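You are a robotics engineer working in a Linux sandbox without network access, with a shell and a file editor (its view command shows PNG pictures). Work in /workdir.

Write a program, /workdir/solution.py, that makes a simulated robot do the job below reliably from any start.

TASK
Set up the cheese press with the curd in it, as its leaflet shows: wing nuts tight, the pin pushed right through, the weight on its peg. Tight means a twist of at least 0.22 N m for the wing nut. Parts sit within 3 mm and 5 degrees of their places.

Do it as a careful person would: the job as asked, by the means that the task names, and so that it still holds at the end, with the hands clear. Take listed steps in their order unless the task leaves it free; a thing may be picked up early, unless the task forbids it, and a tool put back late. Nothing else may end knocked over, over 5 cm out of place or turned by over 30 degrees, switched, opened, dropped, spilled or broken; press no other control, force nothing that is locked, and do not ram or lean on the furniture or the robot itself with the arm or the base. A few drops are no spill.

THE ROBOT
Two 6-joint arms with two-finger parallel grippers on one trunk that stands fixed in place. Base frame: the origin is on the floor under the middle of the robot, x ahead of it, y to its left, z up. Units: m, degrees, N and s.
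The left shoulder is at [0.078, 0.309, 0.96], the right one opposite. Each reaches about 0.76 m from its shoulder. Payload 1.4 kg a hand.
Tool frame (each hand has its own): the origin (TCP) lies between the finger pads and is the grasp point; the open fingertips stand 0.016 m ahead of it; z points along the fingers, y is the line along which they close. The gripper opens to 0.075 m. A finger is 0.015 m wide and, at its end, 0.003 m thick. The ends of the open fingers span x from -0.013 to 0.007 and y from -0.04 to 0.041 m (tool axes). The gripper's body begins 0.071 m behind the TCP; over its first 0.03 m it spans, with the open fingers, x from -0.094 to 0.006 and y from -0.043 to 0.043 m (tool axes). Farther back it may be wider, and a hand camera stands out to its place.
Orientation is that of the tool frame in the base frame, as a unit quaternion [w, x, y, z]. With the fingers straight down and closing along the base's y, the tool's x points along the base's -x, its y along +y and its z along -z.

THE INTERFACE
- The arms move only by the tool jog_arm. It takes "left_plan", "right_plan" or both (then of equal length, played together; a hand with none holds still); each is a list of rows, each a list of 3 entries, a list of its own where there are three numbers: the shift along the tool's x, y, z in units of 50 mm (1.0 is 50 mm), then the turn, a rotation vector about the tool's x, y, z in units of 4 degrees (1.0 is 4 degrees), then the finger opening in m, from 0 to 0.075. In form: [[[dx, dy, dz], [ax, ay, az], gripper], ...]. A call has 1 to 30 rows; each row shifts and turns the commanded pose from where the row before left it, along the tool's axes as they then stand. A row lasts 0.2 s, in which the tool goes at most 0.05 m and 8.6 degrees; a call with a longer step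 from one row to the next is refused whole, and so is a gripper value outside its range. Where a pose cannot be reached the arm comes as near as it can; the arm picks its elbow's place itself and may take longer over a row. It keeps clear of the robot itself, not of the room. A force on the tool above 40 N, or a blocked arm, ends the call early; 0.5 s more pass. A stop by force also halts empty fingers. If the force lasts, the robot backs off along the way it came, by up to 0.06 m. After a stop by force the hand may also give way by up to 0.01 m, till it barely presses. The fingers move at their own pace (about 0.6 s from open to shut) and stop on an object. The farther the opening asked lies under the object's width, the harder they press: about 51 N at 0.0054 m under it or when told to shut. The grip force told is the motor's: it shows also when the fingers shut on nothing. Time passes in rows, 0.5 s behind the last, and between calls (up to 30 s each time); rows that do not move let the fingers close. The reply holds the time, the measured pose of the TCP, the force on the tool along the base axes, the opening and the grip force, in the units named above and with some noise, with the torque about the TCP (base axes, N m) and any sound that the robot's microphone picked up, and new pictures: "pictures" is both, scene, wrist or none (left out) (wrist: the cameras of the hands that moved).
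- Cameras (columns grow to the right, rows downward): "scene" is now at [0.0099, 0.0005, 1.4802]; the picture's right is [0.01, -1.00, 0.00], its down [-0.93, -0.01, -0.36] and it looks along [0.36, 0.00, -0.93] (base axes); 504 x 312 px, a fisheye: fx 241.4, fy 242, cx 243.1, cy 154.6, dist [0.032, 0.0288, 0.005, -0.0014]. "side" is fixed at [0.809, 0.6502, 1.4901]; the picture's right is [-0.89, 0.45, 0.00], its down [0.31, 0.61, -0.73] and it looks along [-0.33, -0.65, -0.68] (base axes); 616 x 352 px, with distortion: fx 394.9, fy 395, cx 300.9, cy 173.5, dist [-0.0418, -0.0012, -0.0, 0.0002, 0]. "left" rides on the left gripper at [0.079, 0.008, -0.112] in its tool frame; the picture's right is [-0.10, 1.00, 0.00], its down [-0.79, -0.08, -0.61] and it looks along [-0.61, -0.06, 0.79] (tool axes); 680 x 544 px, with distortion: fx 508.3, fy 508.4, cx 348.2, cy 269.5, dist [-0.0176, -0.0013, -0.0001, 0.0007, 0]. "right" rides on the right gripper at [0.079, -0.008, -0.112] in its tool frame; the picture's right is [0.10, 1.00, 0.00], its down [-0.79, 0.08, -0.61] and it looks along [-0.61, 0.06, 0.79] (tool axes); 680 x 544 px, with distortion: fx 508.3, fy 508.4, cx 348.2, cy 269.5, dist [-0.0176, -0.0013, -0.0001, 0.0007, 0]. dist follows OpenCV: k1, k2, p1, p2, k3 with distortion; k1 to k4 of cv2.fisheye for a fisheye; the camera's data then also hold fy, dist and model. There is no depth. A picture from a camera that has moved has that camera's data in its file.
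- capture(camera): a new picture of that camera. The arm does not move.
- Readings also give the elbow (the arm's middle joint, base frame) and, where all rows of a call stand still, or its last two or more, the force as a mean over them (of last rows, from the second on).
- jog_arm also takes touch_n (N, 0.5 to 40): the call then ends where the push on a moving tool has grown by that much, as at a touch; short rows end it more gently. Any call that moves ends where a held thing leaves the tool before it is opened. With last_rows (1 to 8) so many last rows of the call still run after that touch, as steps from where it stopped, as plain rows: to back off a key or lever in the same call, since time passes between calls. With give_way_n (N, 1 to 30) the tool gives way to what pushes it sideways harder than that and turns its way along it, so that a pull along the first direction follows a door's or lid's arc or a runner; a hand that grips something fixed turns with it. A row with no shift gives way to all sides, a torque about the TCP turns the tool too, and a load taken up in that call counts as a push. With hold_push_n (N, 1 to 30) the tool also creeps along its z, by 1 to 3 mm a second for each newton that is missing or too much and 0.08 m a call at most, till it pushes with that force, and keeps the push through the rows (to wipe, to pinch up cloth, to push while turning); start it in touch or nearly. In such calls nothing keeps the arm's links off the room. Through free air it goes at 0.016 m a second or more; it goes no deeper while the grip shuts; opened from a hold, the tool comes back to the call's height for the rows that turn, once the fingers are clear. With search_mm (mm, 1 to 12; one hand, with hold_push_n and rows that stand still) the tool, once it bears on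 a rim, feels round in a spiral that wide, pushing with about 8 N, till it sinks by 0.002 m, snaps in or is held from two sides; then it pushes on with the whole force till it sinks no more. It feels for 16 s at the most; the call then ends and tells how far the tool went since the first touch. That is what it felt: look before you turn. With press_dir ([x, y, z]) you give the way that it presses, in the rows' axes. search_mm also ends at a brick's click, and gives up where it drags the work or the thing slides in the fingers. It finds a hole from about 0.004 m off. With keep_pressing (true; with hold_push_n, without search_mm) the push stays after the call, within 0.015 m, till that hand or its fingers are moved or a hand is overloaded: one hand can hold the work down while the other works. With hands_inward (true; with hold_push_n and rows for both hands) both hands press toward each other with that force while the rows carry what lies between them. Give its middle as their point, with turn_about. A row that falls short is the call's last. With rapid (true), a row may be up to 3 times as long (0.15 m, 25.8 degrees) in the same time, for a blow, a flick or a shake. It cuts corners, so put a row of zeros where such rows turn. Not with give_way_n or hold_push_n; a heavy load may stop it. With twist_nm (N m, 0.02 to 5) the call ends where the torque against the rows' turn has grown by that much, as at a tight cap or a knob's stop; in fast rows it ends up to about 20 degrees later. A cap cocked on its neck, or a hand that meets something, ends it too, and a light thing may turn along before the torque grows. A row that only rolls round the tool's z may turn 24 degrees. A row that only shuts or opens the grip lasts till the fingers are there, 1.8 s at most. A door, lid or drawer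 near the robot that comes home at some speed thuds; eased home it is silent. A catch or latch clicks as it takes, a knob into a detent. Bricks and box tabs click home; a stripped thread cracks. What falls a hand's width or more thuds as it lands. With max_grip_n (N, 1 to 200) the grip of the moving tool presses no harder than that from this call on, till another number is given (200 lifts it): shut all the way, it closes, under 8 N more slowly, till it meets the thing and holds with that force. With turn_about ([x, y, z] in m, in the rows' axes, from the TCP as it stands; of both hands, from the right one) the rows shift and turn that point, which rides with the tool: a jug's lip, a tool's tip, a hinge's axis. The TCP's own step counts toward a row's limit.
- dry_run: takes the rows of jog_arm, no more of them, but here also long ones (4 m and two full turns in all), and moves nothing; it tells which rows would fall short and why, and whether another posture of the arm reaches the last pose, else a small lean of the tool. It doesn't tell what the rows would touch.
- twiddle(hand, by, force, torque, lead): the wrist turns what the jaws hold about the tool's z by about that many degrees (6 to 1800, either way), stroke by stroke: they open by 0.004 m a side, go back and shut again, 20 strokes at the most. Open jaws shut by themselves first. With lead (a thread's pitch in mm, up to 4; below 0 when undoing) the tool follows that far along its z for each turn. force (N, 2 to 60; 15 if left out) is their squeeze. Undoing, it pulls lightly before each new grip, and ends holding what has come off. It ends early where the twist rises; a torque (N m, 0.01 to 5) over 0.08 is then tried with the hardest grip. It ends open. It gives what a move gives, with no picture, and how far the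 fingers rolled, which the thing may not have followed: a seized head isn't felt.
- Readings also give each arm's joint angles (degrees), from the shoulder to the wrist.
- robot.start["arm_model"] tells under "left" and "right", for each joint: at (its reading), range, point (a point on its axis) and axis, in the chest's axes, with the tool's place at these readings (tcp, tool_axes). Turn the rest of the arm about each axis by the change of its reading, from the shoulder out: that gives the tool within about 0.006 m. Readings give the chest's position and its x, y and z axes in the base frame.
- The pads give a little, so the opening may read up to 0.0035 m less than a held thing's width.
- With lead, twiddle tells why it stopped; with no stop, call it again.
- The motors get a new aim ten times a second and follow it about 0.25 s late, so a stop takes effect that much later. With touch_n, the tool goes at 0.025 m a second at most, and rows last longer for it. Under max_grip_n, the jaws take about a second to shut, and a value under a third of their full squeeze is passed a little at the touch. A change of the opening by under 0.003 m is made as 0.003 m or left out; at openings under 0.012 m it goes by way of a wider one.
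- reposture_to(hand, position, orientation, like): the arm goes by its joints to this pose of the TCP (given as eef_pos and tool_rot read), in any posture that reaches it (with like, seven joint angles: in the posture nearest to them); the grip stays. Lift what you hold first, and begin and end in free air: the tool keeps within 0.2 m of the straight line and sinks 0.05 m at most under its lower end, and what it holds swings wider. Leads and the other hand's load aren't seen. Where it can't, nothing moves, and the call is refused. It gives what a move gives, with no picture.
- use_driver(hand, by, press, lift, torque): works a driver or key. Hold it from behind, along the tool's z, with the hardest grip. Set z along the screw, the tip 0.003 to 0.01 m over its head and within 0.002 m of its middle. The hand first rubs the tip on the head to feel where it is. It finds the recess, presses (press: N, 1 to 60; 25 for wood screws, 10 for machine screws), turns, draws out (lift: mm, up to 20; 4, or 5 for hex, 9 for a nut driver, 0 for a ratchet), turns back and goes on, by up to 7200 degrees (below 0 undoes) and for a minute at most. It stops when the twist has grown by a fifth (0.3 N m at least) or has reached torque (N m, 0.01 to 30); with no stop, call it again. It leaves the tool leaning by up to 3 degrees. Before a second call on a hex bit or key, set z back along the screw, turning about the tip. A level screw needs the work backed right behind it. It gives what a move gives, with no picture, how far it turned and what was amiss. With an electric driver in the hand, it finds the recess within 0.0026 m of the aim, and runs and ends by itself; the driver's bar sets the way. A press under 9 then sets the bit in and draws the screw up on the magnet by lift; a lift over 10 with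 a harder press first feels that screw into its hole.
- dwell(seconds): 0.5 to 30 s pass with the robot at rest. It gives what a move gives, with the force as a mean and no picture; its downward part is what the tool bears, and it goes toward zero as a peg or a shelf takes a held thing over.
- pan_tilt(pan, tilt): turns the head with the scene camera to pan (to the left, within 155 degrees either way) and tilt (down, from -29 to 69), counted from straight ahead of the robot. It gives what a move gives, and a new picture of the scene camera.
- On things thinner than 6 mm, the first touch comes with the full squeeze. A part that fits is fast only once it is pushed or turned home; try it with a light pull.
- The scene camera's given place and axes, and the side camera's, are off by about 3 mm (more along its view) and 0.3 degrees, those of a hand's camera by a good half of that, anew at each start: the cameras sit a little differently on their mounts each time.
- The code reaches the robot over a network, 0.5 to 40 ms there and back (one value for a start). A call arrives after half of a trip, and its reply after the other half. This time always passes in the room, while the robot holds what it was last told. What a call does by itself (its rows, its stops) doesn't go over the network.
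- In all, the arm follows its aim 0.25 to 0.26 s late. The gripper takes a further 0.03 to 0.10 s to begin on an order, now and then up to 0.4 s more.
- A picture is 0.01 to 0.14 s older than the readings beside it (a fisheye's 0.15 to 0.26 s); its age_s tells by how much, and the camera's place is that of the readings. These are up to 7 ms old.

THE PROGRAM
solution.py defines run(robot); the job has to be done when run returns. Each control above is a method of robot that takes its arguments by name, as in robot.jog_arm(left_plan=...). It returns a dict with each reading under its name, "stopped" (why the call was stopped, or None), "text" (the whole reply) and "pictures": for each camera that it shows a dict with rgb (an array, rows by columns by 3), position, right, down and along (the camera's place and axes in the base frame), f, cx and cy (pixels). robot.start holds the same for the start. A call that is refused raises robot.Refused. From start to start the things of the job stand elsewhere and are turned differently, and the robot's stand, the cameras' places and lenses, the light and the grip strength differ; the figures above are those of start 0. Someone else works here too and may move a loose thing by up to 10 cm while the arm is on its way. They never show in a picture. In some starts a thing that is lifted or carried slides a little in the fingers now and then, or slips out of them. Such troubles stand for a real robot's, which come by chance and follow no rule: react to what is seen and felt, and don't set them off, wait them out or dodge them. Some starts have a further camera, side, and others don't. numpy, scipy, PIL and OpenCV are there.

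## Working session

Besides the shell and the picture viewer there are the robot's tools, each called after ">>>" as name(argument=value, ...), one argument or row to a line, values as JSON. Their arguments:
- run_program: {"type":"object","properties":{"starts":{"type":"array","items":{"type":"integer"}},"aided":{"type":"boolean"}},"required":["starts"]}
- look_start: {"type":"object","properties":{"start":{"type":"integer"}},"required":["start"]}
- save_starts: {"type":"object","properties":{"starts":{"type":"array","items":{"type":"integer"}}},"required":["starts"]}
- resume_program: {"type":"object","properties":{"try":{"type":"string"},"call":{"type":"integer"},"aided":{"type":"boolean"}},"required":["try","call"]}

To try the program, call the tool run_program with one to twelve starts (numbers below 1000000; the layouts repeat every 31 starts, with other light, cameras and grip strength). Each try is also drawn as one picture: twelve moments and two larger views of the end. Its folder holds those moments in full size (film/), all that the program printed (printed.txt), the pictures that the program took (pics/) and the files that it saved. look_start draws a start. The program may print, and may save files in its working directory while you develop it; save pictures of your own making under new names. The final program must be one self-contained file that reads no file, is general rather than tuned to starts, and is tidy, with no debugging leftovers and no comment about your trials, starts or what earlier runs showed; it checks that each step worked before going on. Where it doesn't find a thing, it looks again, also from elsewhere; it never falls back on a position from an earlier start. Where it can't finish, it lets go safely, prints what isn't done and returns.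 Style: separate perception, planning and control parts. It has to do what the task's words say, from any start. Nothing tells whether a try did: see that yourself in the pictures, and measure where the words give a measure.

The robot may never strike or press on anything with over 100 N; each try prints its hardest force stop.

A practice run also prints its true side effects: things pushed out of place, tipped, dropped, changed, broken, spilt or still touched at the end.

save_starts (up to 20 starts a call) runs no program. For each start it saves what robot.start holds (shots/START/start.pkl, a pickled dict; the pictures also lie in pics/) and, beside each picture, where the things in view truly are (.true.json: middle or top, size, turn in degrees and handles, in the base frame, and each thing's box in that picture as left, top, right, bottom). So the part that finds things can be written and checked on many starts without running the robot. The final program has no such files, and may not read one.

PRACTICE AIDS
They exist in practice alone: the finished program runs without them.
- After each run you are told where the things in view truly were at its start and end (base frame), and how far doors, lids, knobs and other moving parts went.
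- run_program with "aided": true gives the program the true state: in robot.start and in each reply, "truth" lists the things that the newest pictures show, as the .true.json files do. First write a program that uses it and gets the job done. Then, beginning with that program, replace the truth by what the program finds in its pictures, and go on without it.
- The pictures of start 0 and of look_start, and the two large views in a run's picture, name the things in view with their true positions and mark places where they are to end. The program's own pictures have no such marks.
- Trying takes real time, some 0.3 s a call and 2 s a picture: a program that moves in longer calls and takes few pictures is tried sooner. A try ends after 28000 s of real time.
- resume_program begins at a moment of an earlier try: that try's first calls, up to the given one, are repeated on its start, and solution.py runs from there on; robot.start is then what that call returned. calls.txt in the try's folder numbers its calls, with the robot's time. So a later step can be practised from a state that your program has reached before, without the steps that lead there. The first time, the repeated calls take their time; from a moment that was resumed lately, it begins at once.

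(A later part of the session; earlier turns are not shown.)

```bash
cd /workdir && export OMP_NUM_THREADS=1 OPENBLAS_NUM_THREADS=1; cat > tmp/c1.py <<'E'
import sys, re; sys.path[:0] = ['/workdir/dev', '/workdir/tmp']
from hlib import *
TRUE = {92:(0,1),98:(4,1),102:(2,-2),106:(0,0),110:(1,-3),142:(2,-1),112:(1,0),115:(-1,1),120:(-1,1),122:(1,-3)}
for d in sorted(sum((glob.glob(f'/workdir/runs/{r}_start*') for r in sys.argv[1:]), [])):
    L = open(d + '/log.txt').read().split('\n'); k = [i for i, l in enumerate(L) if 'confirm curd' in l]
    if not k or not glob.glob(d + '/ck_*curd.pkl'): continue
    l = next(l for l in L[k[-1]::-1] if 'curd fit' in l and 'lift' in l); n = int(re.search(r'v(\d+)', l)[1])
    sc, views, free, seen, _ = undump(f'{d}/v{n:03d}.pkl'); post = views[-1].postures; c, = sc.all('curd'); m, = sc.all('mould')
    T = post[c.parent].pose(); v = unit(T[:3, 1] * [1, 1, 0]); u = np.cross(v, Z); u *= np.sign(u @ T[:3, 2]); A = np.array([u, v])
    P, M = c.pose(post), m.pose()
    bot, top = (A @ (carry(P, Z * z) - M[:3, 3]) / MM for z in (0, 0.04))
    job, _, _ = undump(glob.glob(d + '/ck_*curd.pkl')[0]); c2, = job.scene.all('curd'); m2, = job.scene.all('mould')
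    end = A @ (c2.middle() - m2.middle()) / MM; s = int(d.split('start')[-1])
    print(d[-12:], c.parent[0], 'pitch %.0f' % (angle_between(T[:3, 2], -Z) / DEG), 'lift %.1f' % ((P[2, 3] - M[2, 3]) / MM - 3), 'gap %.1f' % (post[c.parent].gap / MM), 'bot', bot, 'top', top, 'end', end, 'true', A[:, :2] @ TRUE[s] if s in TRUE else '')
E
python tmp/c1.py 052 055 058; ls runs/058_start98 | grep -v '^v' | head -40 | tr '\n' ' '
```

```text
/052_start63 l pitch 19 lift 26.1 gap 47.5 bot [1.3 0.7] top [1.4 0.7] end [2.8 0.1] true 
/052_start65 l pitch 19 lift 26.5 gap 47.0 bot [-1.3 -1.4] top [-1.3 -1.4] end [-0.6 -2. ] true 
/052_start66 l pitch 19 lift 30.9 gap 47.3 bot [ 1.1 -0.1] top [-0.6  0.5] end [ 2.3 -1.4] true 
/052_start68 l pitch 17 lift 29.9 gap 47.9 bot [-0.6 -0.4] top [-1.1  0.1] end [-1.2 -1.2] true 
/052_start69 l pitch 48 lift 30.4 gap 46.8 bot [ 0.1 -0.1] top [-0.4  1.4] end [ 1.1 -3. ] true 
/052_start70 l pitch 18 lift 28.8 gap 47.5 bot [0.2 0. ] top [0.2 0.4] end [ 4.3 -1.3] true 
/052_start83 l pitch 18 lift 29.8 gap 47.3 bot [ 1.5 -0.2] top [0.5 0.3] end [ 2.5 -2.2] true 
/052_start90 l pitch 33 lift 29.6 gap 47.2 bot [0.3 0. ] top [-1.1 -0.3] end [ 2.6 -0.8] true 
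/052_start91 l pitch 47 lift 30.3 gap 45.8 bot [ 1.  -1.5] top [ 0.7 -1.7] end [-1.  -1.8] true 
055_start104 l pitch 32 lift 29.4 gap 47.7 bot [ 0.5 -0.1] top [-0.2 -0.4] end [ 1.2 -0.3] true 
055_start105 l pitch 33 lift 29.2 gap 47.3 bot [-0.3 -0.9] top [-1.  -0.6] end [ 1.5 -3.1] true 
055_start107 l pitch 33 lift 28.8 gap 47.6 bot [-0.1  0. ] top [-0.6 -0.1] end [-0.6  0. ] true 
055_start108 l pitch 32 lift 30.1 gap 47.5 bot [1.5 0.8] top [0.3 0.6] end [0.4 0.7] true 
055_start109 l pitch 33 lift 29.1 gap 47.7 bot [1.3 0.3] top [-1.  0.] end [0.9 0.4] true 
055_start111 r pitch 47 lift 28.1 gap 47.5 bot [ 1.  -0.4] top [ 0.3 -0.3] end [ 1.4 -0.7] true 
/055_start81 l pitch 27 lift 28.0 gap 44.4 bot [0.9 0.8] top [0.3 0.5] end [2.4 0. ] true 
/055_start82 l pitch 33 lift 30.4 gap 47.0 bot [1.1 1.2] top [-0.7  1.9] end [1.4 1.4] true 
/055_start88 l pitch 32 lift 28.8 gap 47.9 bot [-1.2  0.7] top [-1.6  1. ] end [-1.2 -2. ] true 
058_start102 l pitch 33 lift 28.6 gap 47.4 bot [-0.4  0.9] top [-1.2  0.7] end [ 4.  -0.3] true [ 2.8 -0.1]
058_start106 l pitch 33 lift 29.7 gap 48.0 bot [ 0.1 -0.1] top [-0.4 -0.3] end [ 0.1 -0.2] true [0. 0.]
058_start110 l pitch 34 lift 27.6 gap 46.7 bot [ 0.8 -0.8] top [-0.7 -0.8] end [ 2.4 -2.7] true [ 2.7 -1.7]
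058_start112 l pitch 29 lift 28.9 gap 47.2 bot [ 0.4 -0.2] top [ 0.8 -0. ] end [ 1.6 -0.2] true [0.9 0.5]
058_start115 l pitch 32 lift 30.6 gap 47.2 bot [-0.5  0.1] top [-0.7  0.4] end [-1.8 -0.8] true [-1.4  0. ]
058_start120 l pitch 27 lift 29.8 gap 45.3 bot [0.5 0.8] top [ 0.4 -0.4] end [-0.7 -0.2] true [-1.4 -0.2]
058_start122 l pitch 33 lift 27.1 gap 47.8 bot [ 1.4 -0.9] top [-0.2 -0.2] end [ 2.3 -1.8] true [ 2.8 -1.4]
058_start142 r pitch 47 lift 27.7 gap 47.0 bot [ 1.3 -0.4] top [ 0.7 -0.7] end [ 0.6 -0.4] true [ 1.4 -1.7]
/058_start92 l pitch 33 lift 31.2 gap 44.9 bot [-0.3 -0. ] top [-0.6 -0.1] end [-0.2 -0. ] true [-0.7  0.7]
/058_start98 l pitch 33 lift 29.3 gap 47.4 bot [ 1.4 -0.1] top [-1.1 -0.5] end [1.9 0.9] true [3.  2.8]
calls.txt ck_1605.2_11nut.pkl ck_177.1_3reach.pkl ck_2154.1_12nut.pkl ck_2236.9_13plunger.pkl ck_2372.8_14lever.pkl ck_2729.2_15pin.pkl ck_2843.4_16weight.pkl ck_2849.2_17clear.pkl ck_296.0_4dish.pkl ck_366.1_5mould.pkl ck_435.5_6curd.pkl ck_490.6_7follower.pkl ck_588.2_8pillar.pkl ck_756.9_9pillar.pkl ck_834.2_10bridge.pkl ck_94.2_1parts.pkl ck_95.2_2base.pkl film film.png log.txt pics printed.txt solution.py 
```

```bash
cd /workdir && for a in "98 395 433" "110 395 446" "122 580 615" "102 490 532"; do set -- $a; echo == $1; W=150 ./lg 058_start$1 $2 $3 'stops|cross|reach' | tail -11; done
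```

```text
== 98
408 v44 curd fit 0.54/0.58 lift 63.3/49 aside [0.1 -3. 0.] tilt 1.6 inhand [0.1 0.4 0.8][1.4 -1.3 1.2] base [0.1 -0.4 0.1]
413 v45 catch curd 0.50 moved [0.4 -0.2 -0.2]
413 v46 curd fit 0.46/0.43 lift 63.4/49 aside [0.1 -3. 0.] tilt 1.8 inhand [-0.2 0.6 1.1][1.3 -1. 0.1] base [-0.3 -0.8 0.2]
418 stroke 38 miss [0.3 1.8 0.9]
418 v47 curd fit 0.52/0.40 lift 68.6/49 aside [1.6 -1.6 0.] tilt 1.8 inhand [-0.1 0.8 0.7][1.6 -0.6 0.] base [0.3 -1.2 0.2]
423 stroke 34 miss [0.2 0.3 -0.1]
423 v48 curd fit 0.52/0.42 lift 63.2/49 aside [-0.2 -0.4 0.] tilt 1.1 inhand [-0. 0.8 0.7][1.6 -0.9 -0.3] base [0.2 -1.2 0.2]
427 stroke 0 miss [-0.4 -0.4 0.2]
427 v49 curd fit 0.53/0.44 lift 29.3/49 aside [-1.3 -0.5 0.] tilt 3.7 inhand [-0.2 -0. -0.][0. 0.4 0.2] base [0.2 -1.1 0.2]
432 v50 catch curd 0.72 moved [1.3 2.3 -0.7]
432 confirm curd True fit 0.52 local [-2.3 -1.6 3.]
== 110
421 v55 catch curd 0.50 moved [-0.1 0.2 0.1]
421 v56 curd fit 0.47/0.38 lift 28.4/49 aside [2.8 -0.1 0.] tilt 2.4 inhand [1.3 -0.1 -0.2][-1.2 1.7 -1.4] base [0.8 -1.3 0.1]
428 stroke 38 miss [0.8 0.8 1.1]
428 v57 curd fit 0.57/0.47 lift 69.4/49 aside [-1.7 -1.8 0.] tilt 2.3 inhand [-0. -0.2 -0.7][-0.6 3.7 -0.6] base [0.4 0.1 -0.1]
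431 stroke 34 miss [-0.5 -2.8 0.]
431 v58 curd fit 0.60/0.50 lift 63.5/49 aside [-3.3 -0.4 0.] tilt 0.7 inhand [-0.1 -0.2 -0.8][-0.5 4.1 -0.3] base [0.1 0.1 -0.]
435 stroke 34 miss [-0.4 1.3 0.]
435 v59 curd fit 0.51/0.45 lift 63.7/49 aside [0.2 0.4 0.] tilt 0.6 inhand [-0.2 -0.4 -0.7][-0.2 4.2 0.9] base [0.2 -0.1 -0.1]
440 stroke 0 miss [-0.7 -0.1 -1.3]
440 v60 curd fit 0.44/0.38 lift 27.6/49 aside [-1. -0.3 0.] tilt 2.2 inhand [1.2 -0.2 -0.1][-1.5 1.9 -1.6] base [0.6 -0.8 0.]
445 confirm curd True fit 0.66 local [-4.2 -1.2 2.7]
== 122
585 v66 catch curd 0.57 moved [-0.6 0.5 -1.9]
590 v67 curd fit 0.59/0.47 lift 67.6/49 aside [-3.3 0.1 0.] tilt 1.1 inhand [2.8 -0.2 1.][0. 2.5 1.6] base [0.5 0.6 0.2]
597 v68 curd fit 0.59/0.44 lift 67.9/49 aside [-3.2 0.3 0.] tilt 0.5 inhand [2.7 -0.2 0.9][-0.5 2.9 0.4] base [0.2 0.9 0.1]
601 stroke 38 miss [1.7 -0. 1.6]
601 v69 curd fit 0.60/0.46 lift 69.4/49 aside [-1. -2. 0.] tilt 1.2 inhand [2.8 -0.2 0.5][-0.2 3.1 0.8] base [0.2 -0.1 0.2]
605 stroke 34 miss [0.5 1. -0.8]
605 v70 curd fit 0.58/0.46 lift 62.8/49 aside [0.1 -0.7 0.] tilt 0.8 inhand [2.9 -0.1 0.2][0.3 3.3 1.7] base [0.2 -0. 0.2]
608 stroke 0 miss [-0.7 -0.8 -2.4]
608 v71 catch curd 0.48 moved [-0.3 0.5 -0.5]
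608 v72 curd fit 0.56/0.32 lift 27.1/49 aside [-1.5 0.9 0.] tilt 2.3 inhand [3.9 0.2 0.4][0.6 1.5 0.5] base [0.5 -0.4 0.2]
614 confirm curd True fit 0.70 local [-2.5 1.7 2.7]
== 102
508 v64 curd fit 0.61/0.54 lift 63.6/49 aside [0.7 -0.5 0.] tilt 1.1 inhand [1.2 -0.4 -1.][-0.7 3.6 -1.4] base [-0. -0.1 0.]
512 stroke 0 miss [1. 0.6 1.6]
512 v65 catch curd 0.49 moved [0. -0. 0.]
512 v66 curd fit 0.51/0.30 lift 30.8/49 aside [-0.8 -1.9 0.] tilt 1.7 inhand [2. -0.5 -0.4][-1.2 2. -1.3] base [-0.1 -0.5 0.1]
518 stroke 38 miss [0.2 -0.4 1.2]
518 v67 curd fit 0.61/0.49 lift 69.1/49 aside [0.8 0.7 0.] tilt 1.8 inhand [1. -0.4 -0.9][-0.4 4. -0.8] base [-0.3 0. -0.]
522 stroke 34 miss [-0.2 0.2 -0.2]
522 v68 curd fit 0.56/0.55 lift 63.6/49 aside [1.3 0.7 0.] tilt 1.2 inhand [1.2 -0.3 -1.1][-0.2 3.7 -0.6] base [-0.1 -0.2 0.1]
526 stroke 0 miss [0.5 0.5 -0.4]
526 v69 curd fit 0.50/0.29 lift 28.6/49 aside [0.7 -0.8 0.] tilt 1.4 inhand [2.4 -0.4 -0.5][-1.2 2.3 -1.8] base [0.1 -0.8 0.1]
531 confirm curd True fit 0.57 local [-4.1 -0.5 2.2]
```

```bash
cd /workdir && export OMP_NUM_THREADS=1 OPENBLAS_NUM_THREADS=1; S=480 N=4 python dev/hv.py 058_start102 68:55 69:55 058_start110 59:55 60:55
```

```text
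(no output)
```

View /workdir/tmp/a.png

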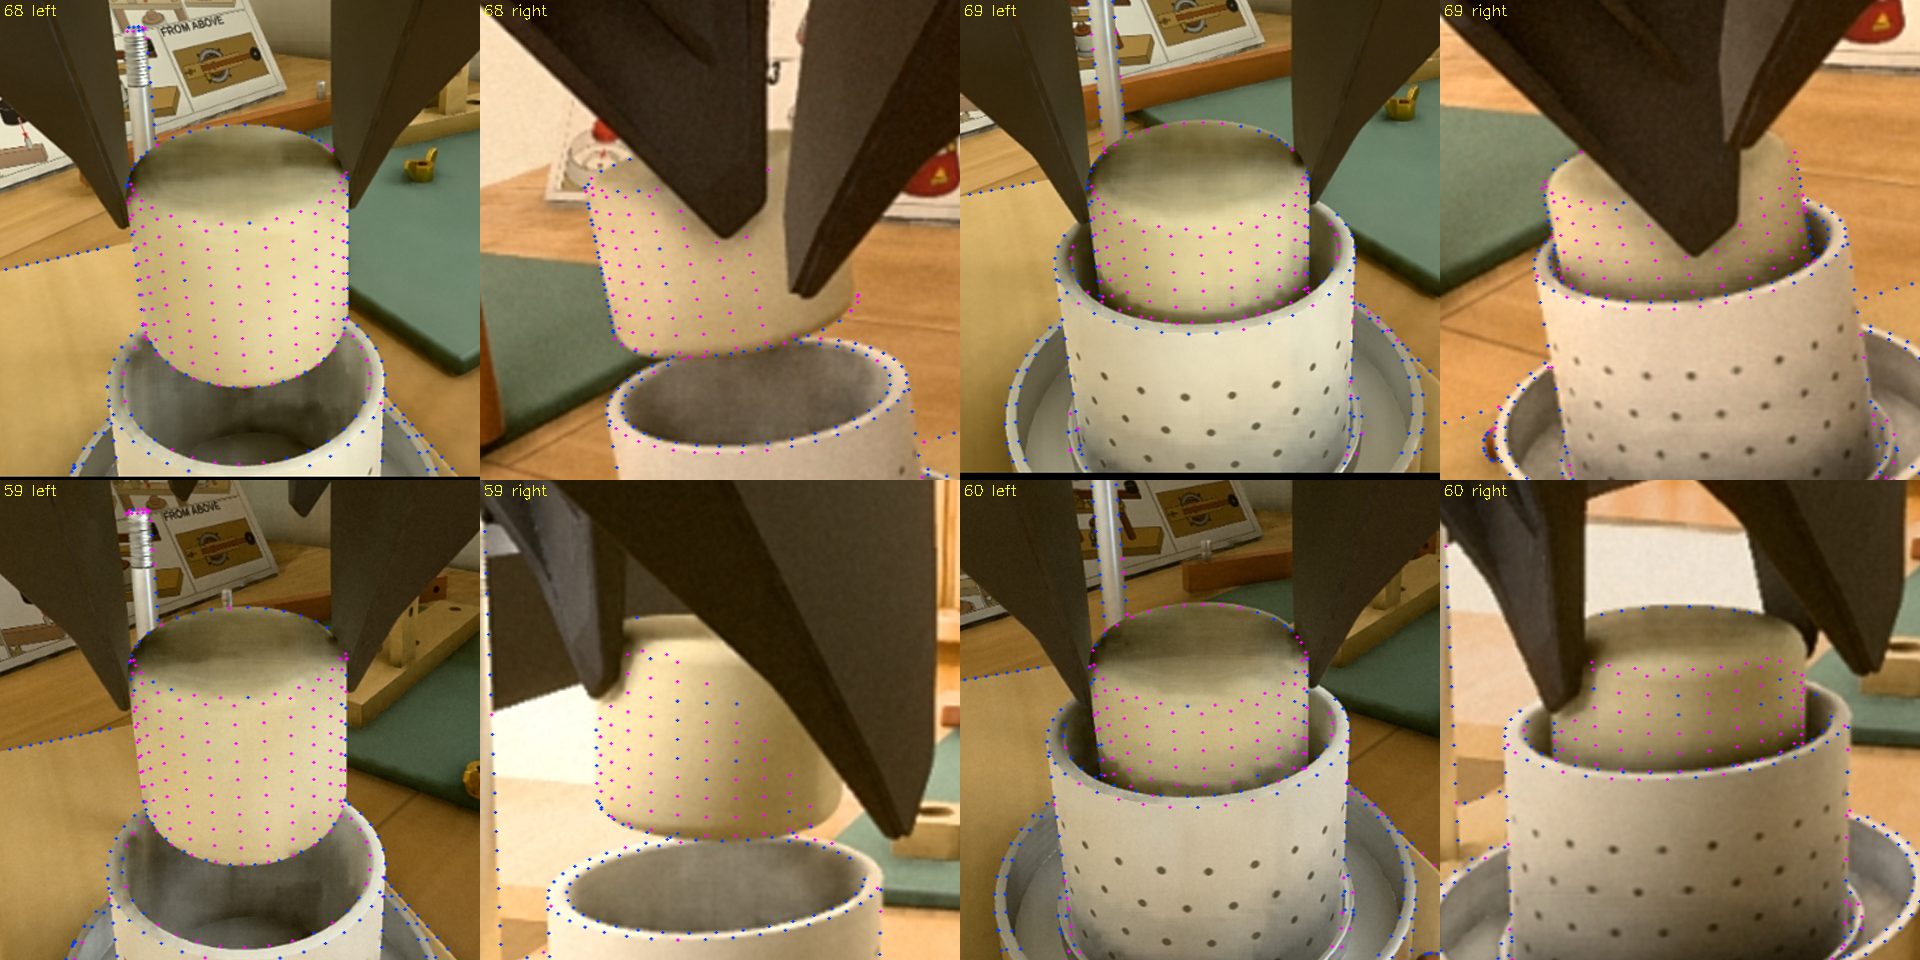

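```bash
cd /workdir && ./ck 058_start110; grep -n "def checkpoint" -A8 dev/harness.py; grep -n "def confirm" -A14 src/26_scene.py; grep -n "def catch" -A22 src/26_scene.py; cat > dev/x_curd.py <<'E'
V = dict(tilt=0, slow=0, down=0, du=0)
def run(robot):
    job, label, extra = begin(robot); h = job.hands; seat = job.seats[2]; sc = job.scene
    if label != 'held':
        arm = job.fetch(seat); h.present(arm, seat); h.insert(arm); checkpoint('held')
    c, = sc.all('curd'); m, = sc.all('mould'); arm = h.arms[c.parent]; d = h.docking; d.seat = seat
    T = arm.tool(); v = unit(T[:3, 1] * [1, 1, 0]); u = np.cross(v, Z); u *= np.sign(u @ T[:3, 2]); A = np.array([u, v])
    def tell():
        P, M = c.pose(h.rig.postures()), m.pose()
        print('lift %.1f' % ((P[2, 3] - M[2, 3]) / MM - 3), 'pitch %.1f' % (angle_between(arm.tool()[:3, 2], -Z) / DEG), *[A @ (carry(P, Z * z) - M[:3, 3]) / MM for z in (0, 0.04)])
    tell()
    if label == 'held':
        for _ in range(2):
            mid = carry(d.pose(d.drop), Z * 0.02)
            h.rig.settle(arm, shift(u * V['du'] * MM - Z * V['down'] * MM) @ turn(np.cross(u, Z) * V['tilt'] * DEG, mid) @ d.tool(d.drop)); h.measure(); tell()
    if V['slow']:
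        for g in np.arange(arm.gap + 0.003, 0.059, 0.0031): h.rig.grip(arm, g)
    h.leave(arm); print('confirm', A @ (c.middle() - m.middle()) / MM, 'u', u.round(2).tolist(), 'v', v.round(2).tolist())
E
./build.sh dev/harness.py dev/x_curd.py
```

```text
058_start110 1parts:40 2base:41 3reach:79 4dish:128 5mould:222 6curd:275 7follower:320 8pillar:374 9pillar:432 10bridge:487 11nut:715 12nut:1113 13plunger:1160 14lever:1473 15pin:1648 16weight:1709 17clear:1711
36:def checkpoint(label, **extra):
37-    job = _S['job']; job.rig.note(job.rig.robot.dwell(seconds=0.5)); job.rig.reading = {k: v for k, v in job.rig.reading.items() if k != 'pictures'}
38-    dump((job, label, extra), f'ck_{now():.1f}_{label}.pkl'); say('== CK', label, 'call', job.rig.calls, 'cpu %.0f' % time.process_time())
39-class Tap:
40-    def __init__(s, robot): s._r = robot; s.start = robot.start; s.Refused = robot.Refused
41-    def __getattr__(s, name):
42-        def call(**k):
43-            r = getattr(s._r, name)(**k); rig = _S['job'].rig; rig.calls = getattr(rig, 'calls', 0) + 1
44-            tr = {t['name']: np.array(t['centre']) for t in r.get('truth') or []}
198:    def confirm(self, thing, views):
199-        """False if the views show that a part does not sit in the press as is assumed; it then counts as loose."""
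200-        self.follow(views, self.shifting(thing.parent) + [thing], self.press())
201-        for shifted in self.shifting(thing.parent):
202-            self.catch(shifted, views, self.press())
203-        seated, fit = (thing.local(), thing.error.spread, thing.parent, thing.pivot), self.fit(thing, views)
204-        shown, play = extent(matches_of(views, [thing], self.things, 3)), thing.play()
205-        middle, axis = thing.middle(), thing.pose()[:3, 2]
206-        thing.assume(thing.local(), spread_of([2, 2, 4], 3), thing.parent)
207-        best = self.catch(thing, views, self.press())
208-        elsewhere = norm(thing.middle() - middle) > play or angle_between(thing.pose()[:3, 2], axis) > 5 * DEG
209-        if elsewhere and best > max(fit + 0.2, 0.5) or shown > 40 and (fit if elsewhere else best) < 0.22:
210-            thing.assume(thing.pose(), LOCATED)
211-            return False
212-        thing.assume(*seated)
155:    def catch(self, thing, views, seen=None):
156-        """Fits a thing that may be well off its guess, and tells its fit; a far leap has to fit clearly better."""
157-        def fit_from(start, reaches):
158-            errors.set(start)
159-            self.follow(views, [thing], seen, reaches)
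160-            tried.extend([start, errors.values()])
161-            matches, leap = matches_of(views, group, self.things, 3), norm(off_by(errors.values(), tried[0]))
162-            return support(matches) - leap * (0.008 + 0.5 / (extent(matches) + 1)), support(matches), leap, tried[-1]
163-
164-        def off_by(values, others):
165-            return (values - others)[..., :6] / spread
166-
167-        hands = {frame.parent for frame in (thing, *(view.camera for view in views))}
168-        errors = Errors([thing.error] + [views[-1].postures[hand].error for hand in HANDS if hand in hands])
169-        group, spread, tried = self.group(thing), thing.error.spread, []
170-        score, fit, leap, best = fit_from(errors.values(), (8, 4, 3))
171-        thing.error.spread = 4 * spread
172-        for count, enough in enumerate(np.linspace(0.68 if thing.kind == "base" else 0.76, 0.52, 14)):
173-            if fit < enough:
174-                errors.set(best)
175-                thing.error.value = thing.error.value + 2 * spread * self.rng.normal(size=6) * (count % 3 > 0)
176-                for start in leaps(matches_of(views, group, self.things, 50), errors, self.rng, score - 0.08):
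177-                    if norm(off_by(np.array(tried), start)).min() > 0.7 and (found := fit_from(start, (6, 3)))[0] > score + 0.03:
```

>>> resume_program(
  try="058_start110",
  call=222,
)

```text
start 110: the program ran to its end; ended at 428 s after 40 calls; force stops 0; side effects: none; picture: runs/059_start110/film.png
truly, at the start (base frame, m): cheese press base middle [0.457, 0.008, 0.817], turned -9.0 degrees; whey dish middle [0.596, 0.38, 0.759], turned -73.0 degrees; cheese mould middle [0.557, 0.19, 0.776], turned 9.0 degrees; cheese curd middle [0.457, 0.35, 0.77], turned 59.0 degrees; round follower middle [0.309, 0.428, 0.76], turned 4.0 degrees; press pillar middle [0.433, 0.199, 0.796], turned 9.0 degrees; press pillar middle [0.54, 0.259, 0.796], turned 10.0 degrees; press bridge middle [0.486, -0.334, 0.78], turned -85.0 degrees; press plunger middle [0.441, 0.149, 0.769], turned 70.0 degrees; press lever middle [0.586, -0.386, 0.769], turned 67.0 degrees; pivot pin middle [0.292, -0.318, 0.758], turned 2.0 degrees; iron weight middle [0.336, -0.495, 0.76], turned 143.0 degrees; wing nut middle [0.381, -0.22, 0.759], turned 85.0 degrees; wing nut middle [0.393, -0.344, 0.759], turned 163.0 degrees; curd board middle [0.455, 0.292, 0.753], turned -87.0 degrees; lever board middle [0.452, -0.337, 0.745], turned -85.0 degrees
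truly, at the end (base frame, m): cheese press base middle [0.404, -0.062, 0.817], turned -25.0 degrees; whey dish middle [0.373, -0.047, 0.777], turned -83.0 degrees; cheese mould middle [0.372, -0.046, 0.798], turned -44.0 degrees; cheese curd middle [0.373, -0.048, 0.795], turned 4.0 degrees; round follower middle [0.309, 0.428, 0.76], turned 4.0 degrees; press pillar middle [0.433, 0.199, 0.796], turned 9.0 degrees; press pillar middle [0.54, 0.259, 0.796], turned 10.0 degrees; press bridge middle [0.486, -0.334, 0.78], turned -85.0 degrees; press plunger middle [0.441, 0.149, 0.769], turned 70.0 degrees; press lever middle [0.586, -0.386, 0.769], turned 67.0 degrees; pivot pin middle [0.292, -0.318, 0.758], turned 2.0 degrees; iron weight middle [0.336, -0.495, 0.76], turned 143.0 degrees; wing nut middle [0.381, -0.22, 0.759], turned 85.0 degrees; wing nut middle [0.393, -0.344, 0.759], turned 163.0 degrees; lever board middle [0.452, -0.337, 0.745], turned -85.0 degrees; curd board middle [0.455, 0.292, 0.753], turned -87.0 degrees
resume /workdir/runs/058_start110/ck_364.3_5mould.pkl 364.3 off 0.2 mm
```

```bash
cd /workdir && tail -4 runs/059_start110/log.txt | cut -c1-160; cat > dev/x_curd2.py <<'E'
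def run(robot):
    job, label, extra = begin(robot); h = job.hands; seat = job.seats[2]; sc = job.scene; rig = h.rig
    c = job.find('curd', np.zeros(3)); home = c.middle()
    trials = [(t, 29, 0, 32) for t in (0, 3, -3, 0, 1.5, -1.5)] + [(t, 29, 1, 32) for t in (0, 3, -3, 0)] + [(t, 22, 0, 37) for t in (0, 3, -3, 0)] + [(t, 22, 1, 37) for t in (0, 3, -3)] + [(t, 29, 2, 32) for t in (0, 3, -3)]
    for tilt, lift, slow, z in trials:
        try:
            PINCHES['curd'] = [Pinch((0, 0, z), Y, 54, 5, 0, lean=45, pitch=30)]
            c.shape = SHAPES['curd']; take = takes_round(sc, h.parked(), c, PINCHES['curd'], ['left'])[0]; arm = h.arms[take.hand]
            if not h.pick(c, take): h.inspect(c, 0.04); continue
            first = rotation_vector(c.local() @ inverse(c.guess)) / DEG
            rig.note(rig.robot.dwell(seconds=25)); h.holds(arm)
            T = arm.tool(); v = unit(T[:3, 1] * [1, 1, 0]); u = np.cross(v, Z); u *= np.sign(u @ T[:3, 2]); A = np.array([u, v])
            for _ in range(2):
                P = c.pose(rig.postures()); mid = c.middle(rig.postures())
                rig.settle(arm, shift(home + Z * lift * MM - mid) @ turn(np.cross(u, Z) * tilt * DEG, mid) @ turn(align(P[:3, 2], Z), mid) @ arm.tool()); h.holds(arm)
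            P = c.pose(rig.postures()); mid = c.middle(rig.postures()); gap = arm.gap
            inh = rotation_vector(c.local() @ inverse(c.guess)) / DEG; tip = carry(arm.tool(), Z * FINGERTIP) - mid
            if slow == 1:
                for g in np.arange(arm.gap + 0.0031, 0.059, 0.0031): rig.grip(arm, g)
            if slow == 2:
                for f in (3, 2, 1.4, 1): rig.grip(arm, 0, f); rig.grip(arm, 0, f); say('   f', f, 'gap %.1f' % (arm.gap / MM))
            rig.grip(arm, gap + 0.016); arm.burden = 0
            c.shape = SHAPES['curd']; c.assume(shift((home - mid) * Z) @ turn(align(P[:3, 2], Z), mid) @ P, spread_of([5, 5, 0.3], 0.3))
            fit = sc.catch(c, [rig.look(arm.hand)])
            say('TRIAL', tilt, lift, slow, z, 'gap %.1f' % (gap / MM), 'tilt', -A @ P[:3, 2] / DEG, 'ry %.1f %.1f' % (first[1], inh[1]), 'tip', np.r_[u @ tip, tip[2]] / MM, 'moved', A @ (c.middle() - mid) / MM, 'fit %.2f' % fit)
            c.assume(c.pose(), FREE)
        except Trouble as e:
            say('!!', e); job.recover(); c = job.find('curd', home)
E
./build.sh dev/harness.py dev/x_curd2.py; grep -n "class Frame" -A45 src/20_frames.py | head -80
```

```text
424 == CK held call 258 cpu 16
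424 !! lift 28.9 pitch 33.8 [-1.3  0.4] [0.1 0.3]
428 confirm curd True fit 0.65 local [-2.1 -1.   2.5]
428 !! confirm [ 1.4 -0.3] u [0.58, -0.82, 0.0] v [0.82, 0.58, -0.0]
37:class Frame:
38-    """A pose in a parent's axes, known up to an error about a pivot.
39-
40-    The parent is None (the room), another Frame, a Posture, or the name of the hand that holds it.
41-    """
42-
43-    def __init__(self, guess, spread, parent=None, pivot=(0, 0, 0)):
44-        self.assume(guess, spread, parent, pivot)
45-
46-    def assume(self, guess, spread, parent=None, pivot=(0, 0, 0)):
47-        self.guess, self.error, self.parent, self.pivot = guess, Error(spread), parent, np.array(pivot, float)
48-
49-    def recentre(self):
50-        """Takes the present pose as the guess for further fits."""
51-        self.assume(self.local(), self.error.spread, self.parent, self.pivot)
52-
53-    def local(self):
54-        return self.stepped(self.error.value)
55-
56-    def stepped(self, steps):
57-        return shift(steps[..., :3]) @ turn(steps[..., 3:], carry(self.guess, self.pivot)) @ self.guess
58-
59-    def carrier(self, postures):
60-        return postures[self.parent] if self.parent in HANDS else self.parent
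61-
62-    def pose(self, postures=None):
63-        parent = self.carrier(postures)
64-        return parent.pose(postures) @ self.local() if parent else self.local()
65-
66-    def levers(self, postures):
67-        """For each error on the way to the room, the twist that it gives this frame."""
68-        parent = self.carrier(postures)
69-        axes = parent.pose(postures)[:3, :3] if parent else np.eye(3)
70-        pivot = carry(self.pose(postures), self.pivot)
71-        own = np.block([[axes, np.cross(pivot, axes.T).T], [np.zeros((3, 3)), axes]])
72-        return [(self.error, own)] + (parent.levers(postures) if parent else [])
73-
74-
75-class Thing(Frame):
76-    def __init__(self, kind, guess, spread, parent=None):
77-        self.kind, self.shape = kind, SHAPES[kind]
78-        super().__init__(guess, spread, parent, self.shape.middle)
79-
80-    def assume(self, guess, spread, parent=None, pivot=None):
81-        self.shape = self.shape if parent in HANDS else SHAPES[self.kind]
82-        super().assume(guess, spread, parent, self.shape.middle if pivot is None else pivot)
```

>>> resume_program(
  try="058_start110",
  call=222,
)

```text
start 110: the program ran to its end; ended at 1505 s after 456 calls; force stops 0; side effects: none; picture: runs/060_start110/film.png
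truly, at the start (base frame, m): cheese press base middle [0.457, 0.008, 0.817], turned -9.0 degrees; whey dish middle [0.596, 0.38, 0.759], turned -73.0 degrees; cheese mould middle [0.557, 0.19, 0.776], turned 9.0 degrees; cheese curd middle [0.457, 0.35, 0.77], turned 59.0 degrees; round follower middle [0.309, 0.428, 0.76], turned 4.0 degrees; press pillar middle [0.433, 0.199, 0.796], turned 9.0 degrees; press pillar middle [0.54, 0.259, 0.796], turned 10.0 degrees; press bridge middle [0.486, -0.334, 0.78], turned -85.0 degrees; press plunger middle [0.441, 0.149, 0.769], turned 70.0 degrees; press lever middle [0.586, -0.386, 0.769], turned 67.0 degrees; pivot pin middle [0.292, -0.318, 0.758], turned 2.0 degrees; iron weight middle [0.336, -0.495, 0.76], turned 143.0 degrees; wing nut middle [0.381, -0.22, 0.759], turned 85.0 degrees; wing nut middle [0.393, -0.344, 0.759], turned 163.0 degrees; curd board middle [0.455, 0.292, 0.753], turned -87.0 degrees; lever board middle [0.452, -0.337, 0.745], turned -85.0 degrees
truly, at the end (base frame, m): cheese press base middle [0.404, -0.062, 0.817], turned -25.0 degrees; whey dish middle [0.373, -0.047, 0.777], turned -83.0 degrees; cheese mould middle [0.373, -0.048, 0.798], turned -44.0 degrees; cheese curd middle [0.452, 0.349, 0.77], turned 57.0 degrees; round follower middle [0.309, 0.428, 0.76], turned 4.0 degrees; press pillar middle [0.433, 0.199, 0.796], turned 9.0 degrees; press pillar middle [0.54, 0.259, 0.796], turned 10.0 degrees; press bridge middle [0.486, -0.334, 0.78], turned -85.0 degrees; press plunger middle [0.441, 0.149, 0.769], turned 70.0 degrees; press lever middle [0.586, -0.386, 0.769], turned 67.0 degrees; pivot pin middle [0.292, -0.318, 0.758], turned 2.0 degrees; iron weight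 middle [0.336, -0.495, 0.76], turned 143.0 degrees; wing nut middle [0.381, -0.22, 0.759], turned 85.0 degrees; wing nut middle [0.393, -0.344, 0.759], turned 163.0 degrees; curd board middle [0.455, 0.292, 0.753], turned -87.0 degrees; lever board middle [0.452, -0.337, 0.745], turned -85.0 degrees
resume /workdir/runs/058_start110/ck_364.3_5mould.pkl 364.3 off 0.2 mm
```

```bash
cd /workdir; grep -E 'TRIAL|!!|  f ' runs/060_start110/log.txt | tr -s ' ' | cut -c1-160
```

```text
430 TRIAL 0 29 0 32 gap 47.0 tilt [ 0.1 -0.1] ry 3.0 -0.1 tip [3.8 9. ] moved [-0.4 1.2] fit 0.73
486 TRIAL 3 29 0 32 gap 47.0 tilt [2.8 0.2] ry 0.1 -0.5 tip [10.5 6.7] moved [6.5 0.9] fit 0.74
540 TRIAL -3 29 0 32 gap 47.4 tilt [-3. -0.1] ry 0.1 -0.3 tip [4.7 7.6] moved [-2.2 0.9] fit 0.75
596 TRIAL 0 29 0 32 gap 47.4 tilt [-0. 0.1] ry -0.1 1.2 tip [6.4 8.4] moved [8.2 1.1] fit 0.76
653 TRIAL 1.5 29 0 32 gap 47.4 tilt [1.3 0.2] ry -0.1 0.1 tip [3.1 6.2] moved [ 4.2 -0.2] fit 0.76
708 TRIAL -1.5 29 0 32 gap 47.4 tilt [-1.8 0.4] ry -0.1 -1.1 tip [3. 7.9] moved [-0.7 -2.4] fit 0.76
767 TRIAL 0 29 1 32 gap 47.4 tilt [-1.1 0.1] ry 0.1 0.2 tip [4.4 6.8] moved [3.6 1.4] fit 0.73
821 TRIAL 3 29 1 32 gap 47.7 tilt [3.3 0. ] ry 3.2 -0.3 tip [5.3 8.5] moved [3.5 1.6] fit 0.72
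878 TRIAL -3 29 1 32 gap 46.7 tilt [-3. -0.2] ry -0.3 0.1 tip [5.3 8.1] moved [ 0.4 -4.5] fit 0.79
935 TRIAL 0 29 1 32 gap 47.0 tilt [-1.2 0.2] ry 0.2 0.4 tip [5.8 8.3] moved [3.8 0. ] fit 0.72
988 TRIAL 0 22 0 37 gap 47.4 tilt [-0.6 0.1] ry 0.0 -0.4 tip [ 1.7 12.8] moved [ 5.3 -1.7] fit 0.76
1039 TRIAL 3 22 0 37 gap 47.4 tilt [ 3.4 -0. ] ry 3.2 3.3 tip [ 2.1 14.1] moved [3.2 0.1] fit 0.75
1095 TRIAL -3 22 0 37 gap 47.4 tilt [-3.3 -0.2] ry -0.6 0.3 tip [ 7.1 12.5] moved [-1.1 0.3] fit 0.76
1151 TRIAL 0 22 0 37 gap 47.4 tilt [-0.1 -0. ] ry -0.4 0.1 tip [ 3.1 14.2] moved [ 4. -1.5] fit 0.76
1210 TRIAL 0 22 1 37 gap 47.4 tilt [0.5 0.2] ry -0.0 3.3 tip [ 5. 13.8] moved [2.7 0.2] fit 0.76
1266 TRIAL 3 22 1 37 gap 47.4 tilt [0.9 0.1] ry 0.4 1.2 tip [ 9.5 10.3] moved [4.7 0.3] fit 0.75
1326 TRIAL -3 22 1 37 gap 47.4 tilt [-3.1 -0.8] ry 0.4 -0.1 tip [ 2.4 11.4] moved [-0.6 0. ] fit 0.76
1376 f 3 gap 47.0
1379 f 2 gap 47.0
1381 f 1.4 gap 47.0
1383 f 1 gap 47.0
1384 TRIAL 0 29 2 32 gap 47.0 tilt [-0.2 -0.3] ry -0.0 0.2 tip [2.5 7.3] moved [ 4.7 -0.9] fit 0.77
1436 f 3 gap 47.0
1438 f 2 gap 47.0
1440 f 1.4 gap 47.0
1442 f 1 gap 47.0
1444 TRIAL 3 29 2 32 gap 47.0 tilt [2.8 0.1] ry 0.0 0.3 tip [6.6 7.8] moved [5.9 0.2] fit 0.74
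1497 f 3 gap 47.4
1499 f 2 gap 47.4
1501 f 1.4 gap 47.4
1504 f 1 gap 47.4
1505 TRIAL -3 29 2 32 gap 47.4 tilt [-2.6 -0.1] ry -0.1 -0.3 tip [2.7 7.7] moved [-4.7 0. ] fit 0.77
```

```bash
cd /workdir && sed -n 110,182p src/50_space.py; sed -n 132,154p src/26_scene.py; sed -n 178,197p src/26_scene.py
```

```text
    points = [thinned(palm.sparse, 0.022), palm.solids[0].corners, palm.solids[-1].corners]
    points += [carry(pose, shape.sparse) for shape, pose in fingers]
    points += [carry(pose, shape.edges[shape.edges[:, 0, 2] > -0.015, 0]) for shape, pose in fingers]
    return np.vstack(points + ([carry(load.local(), load.shape.sparse)] if load else []))


def effort(first, last):
    return np.abs(last - first) @ [1, 1, 1, 0.7, 0.7, 0.5]


def aimed_postures(limb, targets, distances, rng, wide=0.15):
    """Reachable postures whose hand camera looks at the targets from these distances."""
    count, chain = len(targets), limb.chain
    bearing = np.arctan2(*(targets - chain.foot)[:, 1::-1].T)
    yaw, pitch, lean = rng.uniform([-110, -30, -35], [110, 45, 35], (count, 3)).T * DEG
    axes = tool_axes(bearing + yaw, pitch, lean)
    mount = limb.camera.local()
    rays = unit(rng.uniform([-wide, -0.42, 1], [wide, -0.1, 1], (count, 3)))
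    offsets = mount[:3, 3] + distances[:, None] * spin(mount, rays)
    joints = chain.solve(pose_of(axes, targets - (axes @ offsets[..., None])[..., 0]))
    radius = norm((chain.tool(np.nan_to_num(joints))[:, :3, 3] - chain.foot)[:, :2])
    return joints[(chain.spare(joints) > 7 * DEG) & (radius > 0.25) & (np.abs(joints[:, 0]) < 75 * DEG)]


def sight(limb, lens, joints, points):
    """How well the open hand's camera shows each point from each posture, 0 to 1, and from where."""
    tools = limb.chain.tool(joints)
    cameras = tools @ limb.camera.local()
    local = carry(inverse(cameras), points)
    pixels = lens.project(local)
    mask = lens.covered([(shape, inverse(limb.camera.local()) @ pose)
                         for shape, pose in hand_bodies(np.eye(4), WIDE_OPEN)], 12)
    shown = lens.shows(pixels, 25) & (sample(mask, pixels, cv2.INTER_NEAREST) == 0)
    return shown * np.minimum(1, (0.33 / norm(local)) ** 2), unit(cameras[:, None, :3, 3] - points)


def survey_postures(space, lens, cells, start, count, rng):
    """Postures whose pictures together show the cells, from more than one side."""
    targets = cells[rng.integers(len(cells), size=4000)]
    joints = aimed_postures(space.limb, targets, rng.uniform(0.3, 0.48, len(targets)), rng)[:500]
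    joints = joints[space.room(joints, hand_probes(WIDE_OPEN)) > 0.025]
    quality, ways = sight(space.limb, lens, joints, cells)
    quality = quality * np.clip(1.5 * ways[..., 2], 0, 1)
    chosen, want = [], np.ones(quality.shape)
    for _ in range(count):
        best = np.argmax(np.sum(quality * want, axis=1))
        alike = np.exp(-(angle_between(ways, ways[best]) / (20 * DEG)) ** 2)
        want *= 1 - np.sqrt(quality[best]) * (0.6 + 0.35 * alike)
        chosen.append(joints[best])
    ordered = [start]
    while chosen:
        ordered.append(chosen.pop(int(np.argmin(effort(ordered[-1], np.array(chosen))))))
    return ordered[1:]


def viewpoints(space, lens, points, screens, eyes, rng, distances=(0.22, 0.33)):
    """Postures that show the points past the screens, the best first; they look across the eyes' way."""
    middle, count = points.mean(axis=0), 4000
    joints = aimed_postures(space.limb, np.tile(middle, (count, 1)), rng.uniform(*distances, count), rng, 0.45)
    cameras = space.chain.tool(joints) @ space.limb.camera.local()
    joints = joints[(space.arm_room(joints) > 0.03) & ((cameras[:, 0, 3] > 0.18) | (cameras[:, 2, 3] > 1))][:500]
    if not len(joints):
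        return joints
    quality, ways = sight(space.limb, lens, joints, points)
    places = (space.chain.tool(joints) @ space.limb.camera.local())[:, :3, 3]
    merit = np.clip(4 * ways[:, 0, 2], 0, 1) / norm(places - middle) ** 0.7
    for eye in eyes:
        merit *= np.minimum(np.sin(angle_between(places - middle, eye - middle)), 0.93) + 0.05
    best = np.argsort(-merit * quality.mean(axis=1))[:300]
    best = best[space.room(joints[best], hand_probes(WIDE_OPEN)) > 0.03][:50]
    shown = [np.mean(quality[i] * in_sight(points, places[i], screens, 2 * MM)) for i in best]
    return joints[best[np.argsort(-merit[best] * np.square(shown))]]
        """Fits the arms' errors, and the places of the free things, to many views at once."""
        hands = {view.camera.parent for view in views} & set(HANDS)
        errors = [error for hand in sorted(hands) for error in self.limbs[hand].errors()]
        errors += [view.postures[view.camera.parent].error if view.camera.parent else view.camera.error
                   for view in views]
        adjust(views, self.things, errors + [thing.error for thing in free], self.things, reaches)

    def follow(self, views, free, seen=None, reaches=(8, 4, 3)):
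        """Fits the free things, and the arms as they stood, to pictures from close by."""
        postures = [view.postures[frame.parent] for view in views for frame in (view.camera, *free)
                    if frame.parent in HANDS]
        adjust(views, seen or self.things, [frame.error for frame in dict.fromkeys(postures + free)], self.things,
               reaches)

    def triangulate(self, thing, earlier, views):
        """Fits a held part to the press with an earlier view from another side; what that adds is put down to the arm."""
        error, things = views[-1].postures[thing.parent].error, self.press() + [thing]
        earlier.postures[thing.parent].error = error
        for posture in earlier.postures.values():
            posture.error.spread *= 5
        self.follow([earlier, *views], things, things, (6, 4, 3))
        error.centre, error.spread = error.value, error.spread / 5

                        score, fit, leap, best = found
        errors.set(best)
        thing.error.spread = spread
        if leap > 2:
            thing.recentre()
        self.follow(views, [thing], seen, [3])
        return self.fit(thing, views)

    def fit(self, thing, views):
        """The share of the thing's edges that the views bear out."""
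        return support(matches_of(views, self.group(thing), self.things, 3))

    def tint(self, thing, views):
        """How well the colours in the views speak for the thing."""
        points, votes = carry(thing.pose(), thing.shape.tinted[:, 0] + MM * thing.shape.tinted[:, 1]), [0]
        for view in views:
            pixels = view.lens.index(carry(inverse(view.pose()), points[view.unhidden(points, self.things)]))
            votes.extend(likeness(thing.shape.stuff)[view.labels(self.wood[view.camera.parent]).ravel()[pixels]])
        return np.mean(votes)
```

```bash
cd /workdir && ./ck 058_start98 && cat > dev/x_curd3.py <<'E'
def peer(h, arm, curd):
    mould, sc = curd.parent, h.scene
    rim = carry(mould.pose(), symmetries("mould")[:, :3, 0] * 0.027 + Z * 0.036)
    ok = h.watch(arm, rim, [], (0.19, 0.24), screens=[(mould.shape, mould.pose())])
    views = [h.rig.look(arm.hand)]
    sc.catch(sc.all('base')[0], views, sc.press()); sc.follow(views, sc.shifting(mould), sc.press())
    curd.assume(seat_of('curd').pose, spread_of([3, 3, 0.1], 0.1), mould)
    fit = sc.catch(curd, views, sc.press()); sc.follow(views, [curd], sc.press(), [3])
    say('PEER', ok, 'steep %.0f' % (angle_between(views[0].pose()[:3, 3] - curd.middle(), Z) / DEG), 'fit %.2f' % fit, (curd.middle() - mould.middle())[:2] / MM)
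    return (mould.middle() - curd.middle()) * [1, 1, 0]

def nudge(h, arm, curd, vector, push):
    sc, rig = h.scene, h.rig
    top = carry(curd.pose(), Z * 0.04)
    pinch = Pinch((0, 0, 40), Y, 0, -2, margin=5, lean=15)
    pinch.clear_of = lambda shape: np.arange(len(pinch.takes))
    take = next(t for t in takes_round(sc, rig.postures(), curd, [pinch], [arm.hand]) if t.turned[2, 2] > 0)
    tool = shift(-Z * 0.002) @ curd.pose() @ take.take; arm.opening = 0.01
    h.move(arm, arm.reaching(shift(Z * 0.04) @ tool), sc.press())
    stroke = Stroke(arm.chain, tool, -Z, Z[None] * FINGERTIP, 0.016)
    rig.stroke(arm, stroke, tool, stroke.length); rig.stroke(arm, stroke, tool, 0.004)
    tip = lambda: carry(arm.tool(), Z * FINGERTIP)
    joints = arm.reaching(tool)
    rig.send({arm: arm.rows_to(arm.command_for(joints, arm.heading) + arm.exerting(joints, -Z * push, top), 3) + arm.still(2)})
    first, way = tip(), unit(vector); say('  down', (first - top) / MM, 'want', vector / MM)
    aim = shift(vector) @ arm.tool(); joints = arm.reaching(aim); heading = np.clip((joints - arm.joints()) / (0.1 * DEG), -1, 1); out = []
    for force in np.arange(0, 4, 0.33):
        rig.send({arm: arm.rows_to(arm.command_for(joints, heading) + arm.exerting(joints, way * force - Z * push, top)) + arm.still(1)})
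        d = tip() - first; out.append('%.1f/%.1f/%.1f' % (d @ way / MM, d @ np.cross(Z, way) / MM, d[2] / MM))
        if d @ way > norm(vector) - 0.3 * MM: break
    say('  ramp', *out)
    rig.relax(arm); rig.advance(arm, Z * 0.035)

def run(robot):
    job, label, extra = begin(robot); h = job.hands; sc = job.scene; curd, = sc.all('curd'); arm = h.arms['left']; h.park(h.arms['right'])
    for k, push in enumerate((1.5, 1.5, 2.5, 2.5, 1, 1.5, 2, 2)):
        way = peer(h, arm, curd)
        if norm(way) < 0.0015: way = way + rotation(Z * k * 2.0) @ X * 0.0028
        nudge(h, arm, curd, way, push)
    peer(h, arm, curd)
E
./build.sh dev/harness.py dev/x_curd3.py
```

```text
058_start98 1parts:41 2base:42 3reach:82 4dish:153 5mould:200 6curd:243 7follower:284 8pillar:343 9pillar:446 10bridge:501 11nut:858 12nut:1094 13plunger:1145 14lever:1228 15pin:1381 16weight:1442 17clear:1444
```

>>> resume_program(
  try="058_start98",
  call=243,
)

```text
start 98: the program ran to its end; ended at 652 s after 113 calls; force stops 0; side effects: none; picture: runs/061_start98/film.png
truly, at the start (base frame, m): cheese press base middle [0.505, -0.026, 0.817], turned -123.0 degrees; whey dish middle [0.668, 0.343, 0.759], turned -70.0 degrees; cheese mould middle [0.578, 0.194, 0.776], turned 78.0 degrees; cheese curd middle [0.491, 0.39, 0.77], turned -85.0 degrees; round follower middle [0.458, 0.283, 0.763], turned 81.0 degrees; press pillar middle [0.421, 0.355, 0.796], turned -148.0 degrees; press pillar middle [0.332, 0.361, 0.786], turned -129.0 degrees; press bridge middle [0.536, -0.38, 0.78], turned -92.0 degrees; press plunger middle [0.35, 0.263, 0.779], turned -159.0 degrees; press lever middle [0.601, -0.406, 0.769], turned 90.0 degrees; pivot pin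 middle [0.394, -0.317, 0.758], turned 123.0 degrees; iron weight middle [0.343, -0.43, 0.764], turned 99.0 degrees; wing nut middle [0.46, -0.287, 0.759], turned -92.0 degrees; wing nut middle [0.462, -0.42, 0.759], turned -89.0 degrees; curd board middle [0.501, 0.305, 0.753], turned -95.0 degrees
truly, at the end (base frame, m): cheese press base middle [0.416, -0.025, 0.817], turned -93.0 degrees; whey dish middle [0.417, 0.011, 0.777], turned -119.0 degrees; cheese mould middle [0.418, 0.011, 0.798], turned 44.0 degrees; cheese curd middle [0.417, 0.013, 0.795], turned -160.0 degrees; round follower middle [0.458, 0.283, 0.763], turned 81.0 degrees; press pillar middle [0.421, 0.355, 0.796], turned -148.0 degrees; press pillar middle [0.332, 0.361, 0.786], turned -129.0 degrees; press bridge middle [0.536, -0.38, 0.78], turned -92.0 degrees; press plunger middle [0.35, 0.263, 0.779], turned -159.0 degrees; press lever middle [0.601, -0.406, 0.769], turned 90.0 degrees; pivot pin middle [0.394, -0.317, 0.758], turned 123.0 degrees; iron weight middle [0.343, -0.43, 0.764], turned 99.0 degrees; wing nut middle [0.46, -0.287, 0.759], turned -92.0 degrees; wing nut middle [0.462, -0.42, 0.759], turned -89.0 degrees; lever board middle [0.501, -0.378, 0.745], turned -92.0 degrees; curd board middle [0.501, 0.305, 0.753], turned -95.0 degrees
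resume /workdir/runs/058_start98/ck_435.5_6curd.pkl 435.5 off 0.1 mm
```

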